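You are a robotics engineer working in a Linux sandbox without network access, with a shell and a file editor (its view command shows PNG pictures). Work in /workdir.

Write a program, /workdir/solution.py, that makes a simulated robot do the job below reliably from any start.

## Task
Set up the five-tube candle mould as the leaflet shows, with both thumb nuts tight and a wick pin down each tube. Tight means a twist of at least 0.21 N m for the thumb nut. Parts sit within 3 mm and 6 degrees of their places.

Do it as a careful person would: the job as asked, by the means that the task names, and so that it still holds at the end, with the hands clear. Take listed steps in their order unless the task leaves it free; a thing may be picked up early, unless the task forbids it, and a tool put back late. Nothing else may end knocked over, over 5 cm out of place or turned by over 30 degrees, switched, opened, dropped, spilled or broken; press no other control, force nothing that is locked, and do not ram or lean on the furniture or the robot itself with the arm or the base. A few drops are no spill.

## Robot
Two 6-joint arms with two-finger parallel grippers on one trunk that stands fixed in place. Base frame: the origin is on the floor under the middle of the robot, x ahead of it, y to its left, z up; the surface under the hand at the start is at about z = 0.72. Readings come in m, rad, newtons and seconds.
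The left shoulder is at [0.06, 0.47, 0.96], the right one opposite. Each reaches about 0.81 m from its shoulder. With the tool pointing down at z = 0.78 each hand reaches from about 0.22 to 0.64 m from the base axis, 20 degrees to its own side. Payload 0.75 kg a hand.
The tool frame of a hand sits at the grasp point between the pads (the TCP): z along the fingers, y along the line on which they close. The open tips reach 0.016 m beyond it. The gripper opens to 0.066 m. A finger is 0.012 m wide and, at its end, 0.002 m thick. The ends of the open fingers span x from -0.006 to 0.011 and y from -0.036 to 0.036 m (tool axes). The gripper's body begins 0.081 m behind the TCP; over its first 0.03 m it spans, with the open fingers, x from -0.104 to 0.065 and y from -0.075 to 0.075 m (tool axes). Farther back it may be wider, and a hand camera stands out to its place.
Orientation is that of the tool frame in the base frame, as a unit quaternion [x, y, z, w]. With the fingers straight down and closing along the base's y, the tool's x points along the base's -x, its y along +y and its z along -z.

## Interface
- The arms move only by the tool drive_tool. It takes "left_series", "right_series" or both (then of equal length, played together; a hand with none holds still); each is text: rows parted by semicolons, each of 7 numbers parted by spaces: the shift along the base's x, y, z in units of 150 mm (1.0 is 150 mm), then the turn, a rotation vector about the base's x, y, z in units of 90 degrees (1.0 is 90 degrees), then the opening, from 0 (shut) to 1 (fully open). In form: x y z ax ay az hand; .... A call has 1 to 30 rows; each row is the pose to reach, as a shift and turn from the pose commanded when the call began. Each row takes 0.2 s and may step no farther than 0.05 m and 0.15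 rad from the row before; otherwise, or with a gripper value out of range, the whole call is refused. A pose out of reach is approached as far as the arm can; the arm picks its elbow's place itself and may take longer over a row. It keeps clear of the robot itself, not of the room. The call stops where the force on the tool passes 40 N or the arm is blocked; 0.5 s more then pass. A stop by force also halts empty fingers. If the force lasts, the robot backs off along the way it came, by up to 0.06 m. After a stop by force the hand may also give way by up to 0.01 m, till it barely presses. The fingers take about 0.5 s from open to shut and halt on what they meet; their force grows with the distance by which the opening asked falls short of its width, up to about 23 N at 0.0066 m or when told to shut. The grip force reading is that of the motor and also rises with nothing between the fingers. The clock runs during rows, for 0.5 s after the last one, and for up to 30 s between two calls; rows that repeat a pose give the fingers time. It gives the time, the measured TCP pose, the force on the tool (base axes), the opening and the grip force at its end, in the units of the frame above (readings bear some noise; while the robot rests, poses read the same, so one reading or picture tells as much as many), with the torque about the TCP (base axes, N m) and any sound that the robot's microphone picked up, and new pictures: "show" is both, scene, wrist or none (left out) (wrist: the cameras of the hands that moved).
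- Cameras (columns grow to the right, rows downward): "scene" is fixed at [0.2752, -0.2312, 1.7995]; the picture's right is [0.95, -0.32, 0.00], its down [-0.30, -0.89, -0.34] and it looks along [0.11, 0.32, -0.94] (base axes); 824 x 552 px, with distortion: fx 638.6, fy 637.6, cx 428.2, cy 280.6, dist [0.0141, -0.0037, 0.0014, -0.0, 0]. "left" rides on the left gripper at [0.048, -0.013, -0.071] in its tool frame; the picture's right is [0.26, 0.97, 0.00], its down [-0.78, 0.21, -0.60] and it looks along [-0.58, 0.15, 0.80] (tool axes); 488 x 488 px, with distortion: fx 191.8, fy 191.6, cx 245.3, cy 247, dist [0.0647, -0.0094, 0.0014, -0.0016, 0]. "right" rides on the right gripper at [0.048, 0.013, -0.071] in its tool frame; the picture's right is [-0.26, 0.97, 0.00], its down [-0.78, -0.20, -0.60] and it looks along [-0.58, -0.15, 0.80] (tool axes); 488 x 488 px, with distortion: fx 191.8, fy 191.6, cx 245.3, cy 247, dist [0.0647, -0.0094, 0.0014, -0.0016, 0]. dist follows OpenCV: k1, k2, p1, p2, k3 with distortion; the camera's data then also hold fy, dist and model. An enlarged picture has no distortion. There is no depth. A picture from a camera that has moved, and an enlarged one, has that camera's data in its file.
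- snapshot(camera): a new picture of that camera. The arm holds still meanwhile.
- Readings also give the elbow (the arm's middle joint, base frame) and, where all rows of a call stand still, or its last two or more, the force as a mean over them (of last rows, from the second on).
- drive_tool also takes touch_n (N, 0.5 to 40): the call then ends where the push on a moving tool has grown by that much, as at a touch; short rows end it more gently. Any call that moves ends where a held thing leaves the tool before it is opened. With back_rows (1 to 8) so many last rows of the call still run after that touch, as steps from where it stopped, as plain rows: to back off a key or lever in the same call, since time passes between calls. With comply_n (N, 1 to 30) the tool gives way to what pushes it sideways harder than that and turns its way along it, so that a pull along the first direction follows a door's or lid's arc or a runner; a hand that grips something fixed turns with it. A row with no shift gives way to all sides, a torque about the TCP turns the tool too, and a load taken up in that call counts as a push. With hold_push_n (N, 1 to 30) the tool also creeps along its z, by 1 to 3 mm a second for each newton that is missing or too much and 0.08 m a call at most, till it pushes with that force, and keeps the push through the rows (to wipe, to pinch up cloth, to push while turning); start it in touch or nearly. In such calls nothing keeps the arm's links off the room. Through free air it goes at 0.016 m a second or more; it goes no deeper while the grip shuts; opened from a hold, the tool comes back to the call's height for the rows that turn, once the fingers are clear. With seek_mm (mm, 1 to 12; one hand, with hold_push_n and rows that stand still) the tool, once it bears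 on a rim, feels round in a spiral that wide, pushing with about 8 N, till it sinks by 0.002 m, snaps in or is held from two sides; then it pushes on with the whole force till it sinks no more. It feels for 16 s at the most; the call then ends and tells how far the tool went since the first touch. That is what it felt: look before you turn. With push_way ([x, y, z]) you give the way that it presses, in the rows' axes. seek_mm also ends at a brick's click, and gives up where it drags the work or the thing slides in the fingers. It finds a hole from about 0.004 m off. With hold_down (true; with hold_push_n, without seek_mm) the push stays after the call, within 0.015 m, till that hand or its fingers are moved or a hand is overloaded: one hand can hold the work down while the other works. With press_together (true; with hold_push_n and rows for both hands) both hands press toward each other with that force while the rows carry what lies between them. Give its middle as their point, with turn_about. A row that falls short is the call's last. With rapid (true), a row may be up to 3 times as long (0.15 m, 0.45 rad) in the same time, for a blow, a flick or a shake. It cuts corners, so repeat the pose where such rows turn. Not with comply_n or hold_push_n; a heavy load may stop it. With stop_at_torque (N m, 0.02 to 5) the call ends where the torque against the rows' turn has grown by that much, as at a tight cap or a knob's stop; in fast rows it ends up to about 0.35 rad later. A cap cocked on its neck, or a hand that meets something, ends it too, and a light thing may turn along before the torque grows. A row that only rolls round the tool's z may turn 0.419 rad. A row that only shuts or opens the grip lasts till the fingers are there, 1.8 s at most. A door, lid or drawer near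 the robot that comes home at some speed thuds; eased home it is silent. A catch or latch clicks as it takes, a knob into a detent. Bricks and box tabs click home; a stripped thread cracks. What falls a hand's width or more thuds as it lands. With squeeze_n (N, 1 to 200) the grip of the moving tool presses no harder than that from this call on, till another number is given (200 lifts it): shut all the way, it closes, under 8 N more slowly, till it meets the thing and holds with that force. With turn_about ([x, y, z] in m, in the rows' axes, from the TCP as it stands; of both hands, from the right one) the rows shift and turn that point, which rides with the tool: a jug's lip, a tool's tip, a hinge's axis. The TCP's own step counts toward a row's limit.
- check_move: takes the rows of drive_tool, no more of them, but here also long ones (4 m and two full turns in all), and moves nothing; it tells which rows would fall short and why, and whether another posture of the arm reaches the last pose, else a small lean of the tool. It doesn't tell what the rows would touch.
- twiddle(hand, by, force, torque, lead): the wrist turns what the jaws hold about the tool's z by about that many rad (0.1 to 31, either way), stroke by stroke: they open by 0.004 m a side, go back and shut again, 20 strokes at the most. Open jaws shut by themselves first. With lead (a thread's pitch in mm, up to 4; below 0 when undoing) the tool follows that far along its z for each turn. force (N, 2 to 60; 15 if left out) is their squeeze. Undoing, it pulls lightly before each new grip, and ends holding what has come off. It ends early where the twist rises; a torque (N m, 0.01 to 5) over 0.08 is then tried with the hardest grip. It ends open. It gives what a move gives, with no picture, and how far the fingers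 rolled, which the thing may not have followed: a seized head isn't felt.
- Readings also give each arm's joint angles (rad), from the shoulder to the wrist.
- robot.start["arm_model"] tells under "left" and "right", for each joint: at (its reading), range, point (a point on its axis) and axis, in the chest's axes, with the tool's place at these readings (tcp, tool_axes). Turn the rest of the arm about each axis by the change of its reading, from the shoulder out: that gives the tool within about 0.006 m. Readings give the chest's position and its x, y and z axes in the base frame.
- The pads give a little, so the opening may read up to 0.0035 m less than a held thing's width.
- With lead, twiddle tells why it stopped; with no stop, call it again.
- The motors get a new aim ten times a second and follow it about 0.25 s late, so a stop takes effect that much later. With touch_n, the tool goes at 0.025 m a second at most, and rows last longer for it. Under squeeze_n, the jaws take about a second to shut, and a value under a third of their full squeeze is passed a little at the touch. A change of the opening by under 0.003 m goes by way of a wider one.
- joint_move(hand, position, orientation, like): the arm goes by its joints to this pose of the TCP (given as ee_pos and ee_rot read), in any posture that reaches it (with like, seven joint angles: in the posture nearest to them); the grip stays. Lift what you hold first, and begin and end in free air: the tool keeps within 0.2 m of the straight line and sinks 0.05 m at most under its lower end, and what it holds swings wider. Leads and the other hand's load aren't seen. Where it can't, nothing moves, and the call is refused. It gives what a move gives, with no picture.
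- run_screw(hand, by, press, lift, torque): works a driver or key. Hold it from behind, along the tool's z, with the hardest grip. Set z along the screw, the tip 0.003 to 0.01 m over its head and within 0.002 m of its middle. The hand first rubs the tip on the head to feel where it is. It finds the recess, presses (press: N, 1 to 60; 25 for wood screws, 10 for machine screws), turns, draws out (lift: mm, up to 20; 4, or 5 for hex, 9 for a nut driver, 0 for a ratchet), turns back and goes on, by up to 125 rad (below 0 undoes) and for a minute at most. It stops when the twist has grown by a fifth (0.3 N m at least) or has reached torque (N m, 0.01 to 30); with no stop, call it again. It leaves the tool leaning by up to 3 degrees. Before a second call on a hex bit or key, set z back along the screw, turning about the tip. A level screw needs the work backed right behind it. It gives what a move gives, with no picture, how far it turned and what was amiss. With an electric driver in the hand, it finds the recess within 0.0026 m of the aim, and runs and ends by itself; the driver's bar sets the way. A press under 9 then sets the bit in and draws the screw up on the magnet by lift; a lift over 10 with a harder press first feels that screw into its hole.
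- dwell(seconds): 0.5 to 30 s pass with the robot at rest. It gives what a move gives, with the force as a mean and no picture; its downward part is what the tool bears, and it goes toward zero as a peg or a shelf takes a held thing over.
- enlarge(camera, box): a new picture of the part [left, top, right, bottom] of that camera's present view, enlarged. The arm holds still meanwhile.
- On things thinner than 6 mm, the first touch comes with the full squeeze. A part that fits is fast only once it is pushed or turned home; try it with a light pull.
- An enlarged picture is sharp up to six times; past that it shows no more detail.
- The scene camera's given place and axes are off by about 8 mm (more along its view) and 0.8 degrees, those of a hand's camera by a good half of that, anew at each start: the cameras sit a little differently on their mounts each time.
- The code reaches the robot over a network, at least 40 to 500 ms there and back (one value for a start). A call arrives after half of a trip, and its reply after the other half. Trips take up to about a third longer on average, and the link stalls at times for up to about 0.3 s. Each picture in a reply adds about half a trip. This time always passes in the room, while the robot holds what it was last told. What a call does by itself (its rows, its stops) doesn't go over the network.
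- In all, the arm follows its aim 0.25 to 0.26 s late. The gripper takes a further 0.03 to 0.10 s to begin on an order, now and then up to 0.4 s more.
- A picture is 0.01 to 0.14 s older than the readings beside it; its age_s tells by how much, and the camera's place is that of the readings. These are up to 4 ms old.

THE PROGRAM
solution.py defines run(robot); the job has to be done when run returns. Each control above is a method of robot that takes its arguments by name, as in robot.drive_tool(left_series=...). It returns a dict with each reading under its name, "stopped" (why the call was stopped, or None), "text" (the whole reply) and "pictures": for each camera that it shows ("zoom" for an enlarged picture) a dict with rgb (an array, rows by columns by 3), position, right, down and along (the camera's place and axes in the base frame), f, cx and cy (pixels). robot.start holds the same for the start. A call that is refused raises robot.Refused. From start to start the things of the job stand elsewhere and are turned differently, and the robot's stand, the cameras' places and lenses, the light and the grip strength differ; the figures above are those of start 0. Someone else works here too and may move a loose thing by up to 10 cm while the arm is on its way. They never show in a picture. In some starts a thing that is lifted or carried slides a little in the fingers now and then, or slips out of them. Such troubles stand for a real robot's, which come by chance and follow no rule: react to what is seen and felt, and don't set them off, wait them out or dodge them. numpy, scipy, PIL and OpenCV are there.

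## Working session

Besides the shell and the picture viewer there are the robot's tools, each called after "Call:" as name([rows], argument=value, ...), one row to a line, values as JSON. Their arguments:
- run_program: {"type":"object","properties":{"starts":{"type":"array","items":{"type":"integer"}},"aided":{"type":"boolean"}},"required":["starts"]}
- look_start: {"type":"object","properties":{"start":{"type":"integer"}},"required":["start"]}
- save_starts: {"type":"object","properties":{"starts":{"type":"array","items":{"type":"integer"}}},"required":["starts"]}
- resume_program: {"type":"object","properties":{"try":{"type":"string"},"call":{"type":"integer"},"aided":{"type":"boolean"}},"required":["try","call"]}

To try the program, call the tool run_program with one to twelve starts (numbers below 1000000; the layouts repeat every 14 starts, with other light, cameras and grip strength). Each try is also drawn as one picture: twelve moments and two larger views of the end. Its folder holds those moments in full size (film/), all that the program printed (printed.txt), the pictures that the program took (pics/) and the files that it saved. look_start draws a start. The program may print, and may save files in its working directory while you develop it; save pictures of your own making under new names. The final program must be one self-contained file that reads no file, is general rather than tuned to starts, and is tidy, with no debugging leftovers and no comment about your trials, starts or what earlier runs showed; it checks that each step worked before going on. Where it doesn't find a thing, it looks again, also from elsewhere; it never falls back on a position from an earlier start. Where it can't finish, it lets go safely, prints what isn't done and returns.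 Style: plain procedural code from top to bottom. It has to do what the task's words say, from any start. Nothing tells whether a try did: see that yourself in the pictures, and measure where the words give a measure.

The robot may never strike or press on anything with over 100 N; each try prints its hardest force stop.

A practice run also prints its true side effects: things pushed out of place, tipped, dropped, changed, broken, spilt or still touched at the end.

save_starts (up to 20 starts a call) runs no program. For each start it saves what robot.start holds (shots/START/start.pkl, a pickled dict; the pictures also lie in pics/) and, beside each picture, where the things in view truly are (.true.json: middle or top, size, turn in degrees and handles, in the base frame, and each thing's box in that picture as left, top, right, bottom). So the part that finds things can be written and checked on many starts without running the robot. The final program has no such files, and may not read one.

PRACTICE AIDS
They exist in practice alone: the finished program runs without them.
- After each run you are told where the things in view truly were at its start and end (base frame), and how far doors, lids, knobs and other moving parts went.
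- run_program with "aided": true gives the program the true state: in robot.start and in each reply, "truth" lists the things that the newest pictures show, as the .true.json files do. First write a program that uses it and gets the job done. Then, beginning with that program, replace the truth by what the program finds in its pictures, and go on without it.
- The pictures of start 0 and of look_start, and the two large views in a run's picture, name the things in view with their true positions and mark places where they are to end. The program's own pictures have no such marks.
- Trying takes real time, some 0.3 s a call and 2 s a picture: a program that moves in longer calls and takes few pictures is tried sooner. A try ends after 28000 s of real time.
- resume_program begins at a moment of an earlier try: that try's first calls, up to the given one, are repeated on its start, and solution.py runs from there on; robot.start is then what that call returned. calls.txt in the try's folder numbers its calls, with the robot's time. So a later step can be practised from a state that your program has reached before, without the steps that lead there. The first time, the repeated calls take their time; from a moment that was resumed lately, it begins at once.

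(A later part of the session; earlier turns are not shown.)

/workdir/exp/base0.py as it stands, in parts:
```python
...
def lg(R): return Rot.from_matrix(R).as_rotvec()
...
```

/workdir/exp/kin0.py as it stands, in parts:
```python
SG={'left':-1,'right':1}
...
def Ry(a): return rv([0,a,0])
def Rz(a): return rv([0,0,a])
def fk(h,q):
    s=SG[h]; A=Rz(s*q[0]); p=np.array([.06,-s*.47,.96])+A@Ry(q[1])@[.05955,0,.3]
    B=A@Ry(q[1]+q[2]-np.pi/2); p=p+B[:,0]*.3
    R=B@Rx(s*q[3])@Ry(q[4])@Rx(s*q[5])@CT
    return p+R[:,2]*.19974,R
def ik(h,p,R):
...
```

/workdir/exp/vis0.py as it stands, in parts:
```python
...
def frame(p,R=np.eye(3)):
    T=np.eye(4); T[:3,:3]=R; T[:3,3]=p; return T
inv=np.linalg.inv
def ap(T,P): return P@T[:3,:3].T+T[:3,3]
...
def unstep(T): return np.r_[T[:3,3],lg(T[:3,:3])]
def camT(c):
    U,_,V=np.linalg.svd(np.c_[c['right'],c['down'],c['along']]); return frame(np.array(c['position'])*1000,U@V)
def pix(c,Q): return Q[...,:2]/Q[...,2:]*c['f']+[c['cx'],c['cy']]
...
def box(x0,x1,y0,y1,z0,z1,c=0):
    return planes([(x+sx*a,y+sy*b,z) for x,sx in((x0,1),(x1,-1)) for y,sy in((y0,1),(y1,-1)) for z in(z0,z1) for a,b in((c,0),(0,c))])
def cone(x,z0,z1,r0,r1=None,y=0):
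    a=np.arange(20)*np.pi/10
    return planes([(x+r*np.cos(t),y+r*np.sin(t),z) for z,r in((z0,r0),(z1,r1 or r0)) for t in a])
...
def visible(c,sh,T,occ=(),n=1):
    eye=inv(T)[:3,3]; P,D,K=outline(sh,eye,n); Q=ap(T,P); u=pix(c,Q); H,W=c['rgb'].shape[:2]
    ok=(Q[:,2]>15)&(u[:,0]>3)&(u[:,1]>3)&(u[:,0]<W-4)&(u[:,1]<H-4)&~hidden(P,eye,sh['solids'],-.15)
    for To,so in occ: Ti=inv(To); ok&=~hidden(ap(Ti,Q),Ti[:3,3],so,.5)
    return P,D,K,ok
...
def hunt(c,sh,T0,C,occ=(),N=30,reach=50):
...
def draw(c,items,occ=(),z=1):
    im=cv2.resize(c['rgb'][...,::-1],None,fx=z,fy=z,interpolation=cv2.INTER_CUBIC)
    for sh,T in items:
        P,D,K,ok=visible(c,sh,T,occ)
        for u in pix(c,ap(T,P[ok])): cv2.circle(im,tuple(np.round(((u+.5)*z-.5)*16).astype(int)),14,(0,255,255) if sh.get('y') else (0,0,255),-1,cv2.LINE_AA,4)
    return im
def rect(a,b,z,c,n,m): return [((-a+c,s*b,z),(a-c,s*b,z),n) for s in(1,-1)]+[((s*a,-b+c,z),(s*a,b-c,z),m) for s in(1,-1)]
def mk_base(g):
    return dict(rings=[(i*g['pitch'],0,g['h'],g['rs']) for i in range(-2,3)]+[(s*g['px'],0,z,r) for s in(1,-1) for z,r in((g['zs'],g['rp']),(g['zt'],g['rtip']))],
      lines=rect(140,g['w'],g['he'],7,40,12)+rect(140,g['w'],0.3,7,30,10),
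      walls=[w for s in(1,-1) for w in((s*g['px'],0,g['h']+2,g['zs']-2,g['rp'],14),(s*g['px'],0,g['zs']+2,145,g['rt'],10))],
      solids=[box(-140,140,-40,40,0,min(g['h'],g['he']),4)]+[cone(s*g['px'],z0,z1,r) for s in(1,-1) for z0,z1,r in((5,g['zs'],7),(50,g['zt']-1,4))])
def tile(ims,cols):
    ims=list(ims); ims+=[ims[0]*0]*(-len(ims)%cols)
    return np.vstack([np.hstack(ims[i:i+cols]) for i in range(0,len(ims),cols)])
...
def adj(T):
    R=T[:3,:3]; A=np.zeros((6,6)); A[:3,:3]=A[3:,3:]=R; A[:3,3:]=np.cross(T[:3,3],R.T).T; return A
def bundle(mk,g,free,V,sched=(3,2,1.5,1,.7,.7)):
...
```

```bash
cd /workdir
export OMP_NUM_THREADS=1 OPENBLAS_NUM_THREADS=1; cat > tools/lag.py <<'E'
for f in('base0','kin0','vis0'): exec(open(f'exp/{f}.py').read())
import glob
def U(h,q):
    s=SG[h]; a=(Ry(q[1])@[.05955,0,.3])[2]; b=(Ry(q[1]+q[2]-np.pi/2)[:,0]*.3)[2]; p,R=fk(h,q)
    return 9.81*(.8*.7*a+.75*(a+.55*b)+.75*((p+R@[-.02,0,-.11])[2]-.96))
def grav(h,q): return np.array([(U(h,q+e*1e-4)-U(h,q))/1e-4 for e in np.eye(6)])
out=[]
for run in sorted(glob.glob('runs/005*')):
    D=pickle.load(open(run+'/log.pkl','rb'))['log']
    for a,l in zip(D,D[1:]):
        if l['tag'] and l['tag'].startswith('lag'):
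            h='left' if 'left_series' in l['args'] else 'right'
            qc=ik(h,*l['cmd'][h]); q=np.delete(l['last'][h+'_joint angles'],2); q0=np.delete(a['last'][h+'_joint angles'],2); qa=ik(h,*a['cmd'][h])
            if qc is None or qa is None: continue
            out.append(dict(run=run,h=h,n=int(l['tag'][3:]),e=qc-q,s=np.sign(qc-qa),mv=q-q0,g=grav(h,q),q=q))
        if l['tag']=='creep' and run[-2:] in('14','15'):
            print(run,h,((ik(h,*l['cmd'][h])-np.delete(a['last'][h+'_joint angles'],2))*1000).round(0),np.array(l['last'][h+'_ee_pos'])*1000-np.array(a['last'][h+'_ee_pos'])*1000,l['last']['t']-a['last']['t'])
pickle.dump(out,open('v/lag.pkl','wb'))
for n in (2,4,8):
  for j in range(6):
    o=[d for d in out if d['n']==n]
    A=np.array([[1,d['g'][j],d['s'][j],d['s'][j]*abs(d['g'][j])] for d in o]); y=np.array([d['e'][j] for d in o])*1000
    x=np.linalg.lstsq(A,y,rcond=1e-5)[0]; print(n,j,x.round(2),(A@x-y).std().round(2),np.percentile(A[:,1],[5,95]).round(2))
for run in sorted({d['run'] for d in out})[:6]:
  for h in SG:
    o=[d for d in out if d['run']==run and d['h']==h]; X=[]
    for j in range(6):
        A=np.array([[1,d['s'][j]] for d in o]); y=np.array([d['e'][j] for d in o])*1000; x=np.linalg.lstsq(A,y)[0]; X.append([*x,(A@x-y).std()])
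    print(run[-2:],h[0],*np.array(X).T.round(1))
E
python3 tools/lag.py
```

```text
runs/005_start14 left [  4. -11. -13.  -3.  -2.  -0.] [ 0.  -0.4  0.1] 2.3000000000000043
runs/005_start14 left [  4. -11. -11.  -5.  -2.  -0.] [-0.2 -0.1  0.2] 2.1999999999999957
runs/005_start14 left [  4. -11.  -9.  -5.  -2.  -0.] [ 0.  -0.3  0. ] 2.200000000000003
runs/005_start14 right [ -3.  -7. -20.  -1.   3.  -1.] [ 0.2 -0.1  0.1] 2.200000000000003
runs/005_start14 right [ -3.  -8. -18.  -1.  -1.  -1.] [0.3 0.1 0. ] 2.200000000000003
runs/005_start14 right [ -3.  -8. -16.  -1.  -1.  -1.] [0.  0.1 0. ] 2.200000000000003
runs/005_start15 left [ 4. -6. -3. -5.  1. -5.] [-0.2  0.2 -0.5] 2.3000000000000043
runs/005_start15 left [ 4. -6. -5. -4.  1. -5.] [-0.4  0.3 -0.5] 2.3999999999999986
runs/005_start15 left [ 4. -6. -7. -4.  1. -5.] [-0.2  0.2 -0.4] 2.299999999999997
runs/005_start15 right [  5. -29.   2.   1.  -9.  -4.] [-0.3 -0.2  0.1] 2.200000000000003
runs/005_start15 right [  5. -27.  -2.   1.  -4.  -4.] [-0.2 -0.2 -0.1] 2.299999999999997
runs/005_start15 right [  5. -25.  -2.   1.  -4.  -4.] [-0.3 -0.1 -0.3] 2.299999999999997
2 0 [-0.13  0.    4.85  0.  ] 2.02 [0. 0.]
2 1 [-2.33  2.41  4.18  1.33] 2.87 [-8.77 -4.77]
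2 2 [-11.05  -0.19  -0.84   2.64] 5.65 [-3.69 -3.14]
2 3 [ 0.37 12.96  3.17 -3.4 ] 2.87 [-0.32  0.32]
2 4 [ 0.4  10.88  1.48  1.95] 3.79 [-0.35  0.15]
2 5 [   1.07  -46.31    6.38 -125.88] 3.66 [-0.01  0.01]
4 0 [0.05 0.   4.99 0.  ] 1.84 [0. 0.]
4 1 [-0.64  2.69  3.66  1.34] 2.84 [-8.8  -4.83]
4 2 [-25.3   -4.3    4.06   1.05] 5.18 [-3.71 -3.1 ]
4 3 [ 0.11 11.43  2.87  2.41] 2.48 [-0.31  0.32]
4 4 [ 0.22 10.51  1.29  3.77] 3.79 [-0.36  0.14]
4 5 [ 0.9  32.54  5.37 28.96] 2.94 [-0.01  0.01]
8 0 [ 0.14 -0.    4.99  0.  ] 1.81 [-0.  0.]
8 1 [-2.21  2.5   4.43  1.33] 2.44 [-8.84 -4.82]
8 2 [-23.21  -3.84   8.79  -0.62] 4.32 [-3.69 -3.08]
8 3 [-0.07 13.2   1.37  4.62] 2.64 [-0.32  0.31]
8 4 [ 0.75 11.45  0.49  5.64] 3.94 [-0.35  0.14]
8 5 [  0.87  31.9    5.11 -41.01] 3.13 [-0.02  0.01]
14 l [ -0.2 -19.4 -10.3  -1.2  -1.7   1.1] [ 4.  13.5  6.4  3.1  1.7  5. ] [1.7 3.8 3.1 4.  3.4 3.9]
14 r [  0.  -22.9 -10.   -0.6  -1.8   1.7] [ 4.7 15.1  6.7  1.3  2.6  4.7] [1.5 2.4 4.5 4.4 4.2 3.8]
15 l [ -0.3 -20.5  -9.8   1.5  -0.3   0.1] [ 4.1 12.7  6.7  2.9  1.   4.8] [1.3 2.6 4.3 2.8 3.9 2.7]
15 r [ -0.8 -19.1 -11.3   0.8   0.3  -0.7] [ 5.8 11.8  7.9  2.8  2.9  5.1] [1.4 1.9 3.  3.5 3.4 3.6]
16 l [ -0.2 -14.9 -12.3   1.    2.4   1.8] [ 5.8 12.2  9.   1.6  1.9  4.8] [1.6 4.1 3.8 2.7 3.5 2.1]
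16 r [ -0.8 -22.8  -8.9   0.3  -3.3  -0.2] [ 5.8 14.9  8.1  1.1  3.   4.8] [1.7 3.4 7.3 2.1 4.4 3. ]
18 l [ -0.3 -15.1 -12.2   0.6   2.1   0.3] [ 5.3 10.9  6.1  2.3  1.9  6.7] [2.2 3.2 3.6 2.1 3.4 3. ]
18 r [  0.9 -22.2 -10.9   0.8  -0.6   1.3] [ 4.8 15.3  9.4  5.5  2.8  4.6] [2.9 4.1 6.7 3.4 3.9 4.4]
19 l [  0.3 -20.5 -10.    1.2  -2.6   0.1] [ 4.3 14.3  6.9  2.6  1.5  6.7] [1.5 3.2 3.9 2.3 3.6 2.9]
19 r [  0.9 -16.  -10.4   1.3   0.4   1.5] [ 4.3 10.1  9.2  3.   0.9  6.4] [1.5 7.  2.9 2.9 2.9 2.5]
21 l [  0.1 -22.4  -9.5   0.6  -3.6  -0.5] [ 3.9 14.4  7.4  3.4  1.7  7.7] [1.2 2.5 3.9 3.9 3.5 3.6]
21 r [  0.5 -18.   -9.9  -1.2   0.6   1.8] [ 5.6 14.   7.8  2.4  1.7  4.5] [1.4 3.7 2.2 2.9 3.2 2.2]
```

```bash
cd /workdir; export OMP_NUM_THREADS=1 OPENBLAS_NUM_THREADS=1; cat > tools/lag2.py <<'E'
for f in('base0','kin0','vis0'): exec(open(f'exp/{f}.py').read())
o=pickle.load(open('v/lag.pkl','rb'))
for d in o:
    g=d['g']; m=np.array([0,2.5*g[1]-2,3*g[2],12*g[3],11*g[4],0])+d['s']*[5,4.3+1.33*abs(g[1]),7,2.5,1.7,5]
    d['r']=d['e']*1000-m; a=fk(d['h'],d['q']); b=fk(d['h'],d['q']+d['r']/1000); d['c']=np.r_[Rz(-SG[d['h']]*d['q'][0])@(b[0]-a[0])*1000,lg(b[1]@a[1].T)*1000]
R=np.array([d['r'] for d in o]); C=np.array([d['c'] for d in o])
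print(R.std(0),C.std(0)); print(np.corrcoef(R.T).round(2))
print('diff within posture',(R[1::3]-R[2::3]).std(0)/1.414,(C[1::3]-C[2::3]).std(0)/1.414)
for d in o[:18]: print(d['n'],d['s'].astype(int),d['r'].round(0),(d['mv']*1000).round(0))
E
python3 tools/lag2.py
```

```text
[1.8953 2.7569 5.2658 2.7539 3.8791 3.3385] [0.787  0.8386 1.0811 2.8495 2.7046 2.857 ]
[[ 1.    0.01  0.03 -0.42 -0.01  0.44]
 [ 0.01  1.   -0.75 -0.01  0.59  0.04]
 [ 0.03 -0.75  1.   -0.03 -0.76 -0.01]
 [-0.42 -0.01 -0.03  1.   -0.03 -0.51]
 [-0.01  0.59 -0.76 -0.03  1.    0.04]
 [ 0.44  0.04 -0.01 -0.51  0.04  1.  ]]
diff within posture [1.7915 2.748  4.585  2.8196 3.928  3.1907] [0.5902 0.7201 0.9754 2.7955 2.7183 2.5803]
2 [-1  1  1  1 -1 -1] [ 3.  1.  1. -7.  3.  8.] [ -7.  39.  14.  23. -19. -30.]
4 [-1 -1 -1 -1 -1 -1] [ 1.  2. -1. -1. -2.  3.] [-10. -18. -14. -20. -10. -15.]
8 [ 1  1 -1  1 -1  1] [ 0. -1.  0. -3. -3.  1.] [  3.  20. -31.  16. -14.  12.]
2 [ 1 -1  1 -1 -1  1] [-1.  3. -1. -1. -3. -0.] [  9.  -4.  -2. -16.   2.  23.]
4 [ 1 -1  1  1  1  1] [ -3.  -5.   1.   3. -10.   1.] [ 14. -33.  28.  11.  19.  19.]
8 [ 1  1 -1 -1  1  1] [-3.  4. -8.  2.  5.  2.] [ 12.   0.  -7. -14.   0.  19.]
2 [ 1  1 -1 -1  1  1] [-1. -3.  6. -5. -4.  4.] [  7.  18. -23. -19.  17.  15.]
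4 [ 1 -1  1  1  1 -1] [-3.  1. -1.  3. -0. -5.] [ 14. -16.  23.   7.  11.  -1.]
8 [ 1  1 -1  1 -1 -1] [-1. -5.  4. -3. -1.  5.] [ 10.  18. -21.  26. -11. -30.]
2 [ 1 -1  1  1 -1 -1] [-2. -0.  0.  6.  1. -6.] [  4. -42.  35.  16. -18.  -7.]
4 [-1 -1 -1 -1 -1 -1] [-2. -1.  2.  5. -1. -0.] [ -2. -40. -18. -14. -12. -26.]
8 [ 1 -1  1 -1  1  1] [-2.  0.  0. -0.  3. -2.] [  2. -42.  18. -14.   7.  12.]
2 [ 1  1  1  1  1 -1] [-5. -0. -2.  6.  1. -4.] [ 8. 38. 16.  8. 15. -7.]
4 [ 1  1 -1 -1 -1  1] [ 1. -2.  2. -2. -4.  6.] [  6.  42. -20.  -7.  -7.   0.]
8 [-1 -1 -1 -1  1  1] [ 1. -0.  1. -0. -3. -2.] [ -2. -16. -29. -22.  11.  28.]
2 [ 1  1 -1  1  1 -1] [-1.  2. -4. -1.  2.  0.] [  5.  16. -12.  17.   9.  -7.]
4 [-1  1  1  1 -1 -1] [ 0.  2. -3. -1.  2.  3.] [ -3.  40.  14.  20. -12. -23.]
8 [ 1 -1 -1  1  1 -1] [ 2. -3.  2. -3. -5.  6.] [  0.  -9. -21.  21.  19. -23.]
```

```bash
cd /workdir
export OMP_NUM_THREADS=1 OPENBLAS_NUM_THREADS=1; cat >> exp/vis0.py <<'E'
GB=dict(pitch=40,h=16,he=16,rs=14.4,px=120,zs=102,rp=7.4,zt=148,rtip=3,w=39.5,rt=3.9)
def mk_seal(g): return dict(rings=[(0,0,30,g['r3']),(0,0,g['z1'],g['r1']),(0,0,g['z0'],g['r1'])],walls=[(0,0,2,g['z1']-1,g['r1'],8),(0,0,g['z1']+2,g['z2'],g['r2'],4)],solids=[cone(0,0,g['z1'],13),cone(0,5,g['z2'],g['r2']),cone(0,g['z2'],30,g['r2'],g['r3'])])
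def mk_tube(g): return dict(rings=[(0,0,80,g['ri']),(0,0,80,g['ro']),(0,0,0,12)],walls=[(0,0,2,78,12,20)],solids=[cone(0,0,80,12)])
def mk_nut(g): return dict(rings=[(0,0,g['h'],g['ri']),(0,0,g['h'],g['ro']),(0,0,0.5,g['r'])],walls=[(0,0,2,g['h']-2,g['r'],4)],solids=[cone(0,0,g['h'],g['ro'])])
def mk_pin(g): return dict(rings=[(0,0,123,g['rt']),(0,0,g['z1'],g['r']),(0,0,g['z2'],g['r'])],walls=[(0,0,g['z1']+1,121,g['r'],8),(0,0,55,g['z1'],g['rs'],20)],solids=[cone(0,g['z1'],g['z2'],g['r'])])
def mk_trough(g): return dict(rings=[(i*40,0,g['h'],g['r']) for i in range(-2,3)]+[(s*120,0,g['h'],g['re']) for s in(1,-1)],
   lines=rect(135,24,0.3,6,30,8)+[((s*g['l'],-18,g['h']),(s*g['l'],18,g['h']),10) for s in(1,-1)]+[((s*106,t*g['w'],g['h']),(s*129,t*g['w'],g['h']),6) for s in(1,-1) for t in(1,-1)]+rect(g['xo'],g['yo'],22,3,30,8)+rect(g['xi'],g['yi'],22,1,30,8),
   solids=[box(-135,135,-24,24,0,g['h'],3)]+[box(-g['xo'],g['xo'],*sorted((s*g['yi'],s*g['yo'])),1,22) for s in(1,-1)]+[box(*sorted((s*g['xi'],s*g['xo'])),-22,22,1,22) for s in(1,-1)])
def mk_bar(g): return dict(rings=[(i*40,0,g['h'],g['r']) for i in range(-2,3)]+[(s*120,0,z,r) for s in(1,-1) for z,r in((g['h'],g['re']),(0,g['rf']))],
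   lines=rect(g['l'],g['w'],g['h'],4,40,4)+rect(g['l'],g['w2'],g['h0'],4,40,4),solids=[box(-g['l'],g['l'],-g['w'],g['w'],g['h0'],g['h'],2)]+[cone(s*120,0,g['h0']+1,g['rf']) for s in(1,-1)])
E
cat > tools/g5.py <<'E'
for f in('base0','kin0','vis0'): exec(open(f'exp/{f}.py').read())
D=pickle.load(open('runs/003_start0/log.pkl','rb'))
Z=[l['reply']['pictures']['zoom'] for l in D['log'] if l['tag']=='z']
B=frame([510,97,720],Rz(np.radians(-89))); T0=inv(camT(Z[0]))@B; A=adj(inv(T0)); C=A@np.diag([5,5,8,.01,.01,.01])**2@A.T
T=hunt(Z[0],mk_base(GB),T0,C,reach=90)[0]; v=dict(cs=Z[:3],T=T,T0=T0,L=inv(C),occ=())
bundle(mk_base,GB,['rs','rp','zs','rtip','rt','w'],[v]); W=v['T']@inv(B); print(unstep(W@camT(Z[0])))
ims=[]
def go(mk,g,free,objs,R=70):
    V=[]
    for idx,x,y,z,yaw in objs:
        T0=W@frame([x,y,z],Rz(np.radians(yaw))); C=np.diag([10,10,.3,.001,.001,.04 if yaw else .001])**2
        T=hunt(Z[idx[0]],mk(g),T0,C,reach=R)[0]; V.append(dict(cs=[Z[i] for i in idx],T=T,T0=T0,L=inv(C),occ=()))
    g=bundle(mk,g,free,V,(4,3,2,1.5,1,.7))
    v=V[0]; print(unstep(inv(W)@v['T'])); im=draw(v['cs'][0],[({**mk(g),'y':mk==mk_seal},v['T'])],z=2)
    P,_,_,ok=visible(v['cs'][0],mk(g),v['T']); u=pix(v['cs'][0],ap(v['T'],P[ok])); u=(u.mean(0) if not objs[0][4] else u[u[:,1].argmin()]+[0,110])*2
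    ims.append(cv2.getRectSubPix(im,(500,500),tuple(u)))
go(mk_seal,dict(r3=8,z1=18,r1=13,z0=.5,z2=25,r2=10.5),['r3','z1','r1','r2'],[([8],250,338,720,0),([8],315,288,720,0),([9],510,387,720,0)])
go(mk_tube,dict(ri=11,ro=12),['ri','ro'],[([7],421,162,720,0),([3],699,148,720,0)])
go(mk_nut,dict(h=12,ri=4,ro=12,r=13),['h','ri','ro','r'],[([10],370,-75,720,0)],120)
go(mk_pin,dict(rt=5.3,z1=105,z2=121.5,r=6.5,rs=1.5),['rt','z1','r','rs'],[([6],539,-178,724,0),([6],554,-226,724,0),([6],524,-130,724,0)])
go(mk_trough,dict(h=12,r=10,re=4.5,l=134.5,w=23.5,xo=104,xi=101,yo=24,yi=21),['h','r','re','l','w','xo','xi','yo','yi'],[([3,4,5],604,96,720,-88)])
go(mk_bar,dict(h=22,h0=14,r=4.3,re=4.5,rf=8,l=130,w=8,w2=8),['h','h0','r','re','rf','l','w'],[([3,4,5],655,108,720,-88)])
cv2.imwrite('v/a.jpg',tile(ims,3))
E
python3 tools/g5.py
```

```text
{'rs': (14.53, 0.01), 'rp': (7.38, 0.02), 'zs': (102.14, 0.1), 'rtip': (3.0, 0.02), 'rt': (3.7, 3.16), 'w': (39.61, 0.02)} 0.6989217809026237
[-9.595   4.5497  4.2326  0.0168  0.0078 -0.0089]
{'r3': (7.9, 0.02), 'z1': (17.8, 0.08), 'r1': (12.94, 0.02), 'r2': (9.78, 0.05)} 0.5704643853062089
[250.301  338.3464 720.0018   0.0002   0.0004   0.    ]
{'ri': (10.63, 0.02), 'ro': (11.66, 0.02)} 0.6472683211839937
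[420.9827 161.7    720.0183  -0.0007   0.0009   0.    ]
{'h': (0.47, 0.33), 'ri': (4.42, 0.03), 'ro': (13.8, 0.03), 'r': (13.78, 0.03)} 0.6838385395638858
[350.6452 -84.0911 719.9978  -0.      -0.       0.    ]
{'rt': (5.57, 0.02), 'z1': (104.9, 0.19), 'r': (6.15, 0.02), 'rs': (1.44, 0.02)} 0.5056148668427634
[ 537.346  -178.5489  723.9974    0.0025    0.0006    0.    ]
{'h': (10.07, 0.06), 'r': (10.74, 0.01), 're': (4.74, 0.03), 'l': (134.61, 0.05), 'w': (23.65, 0.04), 'xo': (105.33, 0.06), 'xi': (102.61, 0.05), 'yo': (23.64, 0.02), 'yi': (20.51, 0.02)} 0.672151949534519
[603.0301  94.792  719.6747  -0.0006  -0.0009  -1.5377]
{'h': (21.81, 0.24), 'h0': (21.49, 0.53), 'r': (4.42, 0.01), 're': (4.76, 3.16), 'rf': (8.96, 0.08), 'l': (131.82, 0.07), 'w': (8.73, 0.02)} 0.7707793173849022
[659.2004 108.53   719.8803  -0.001   -0.0012  -1.5746]
```

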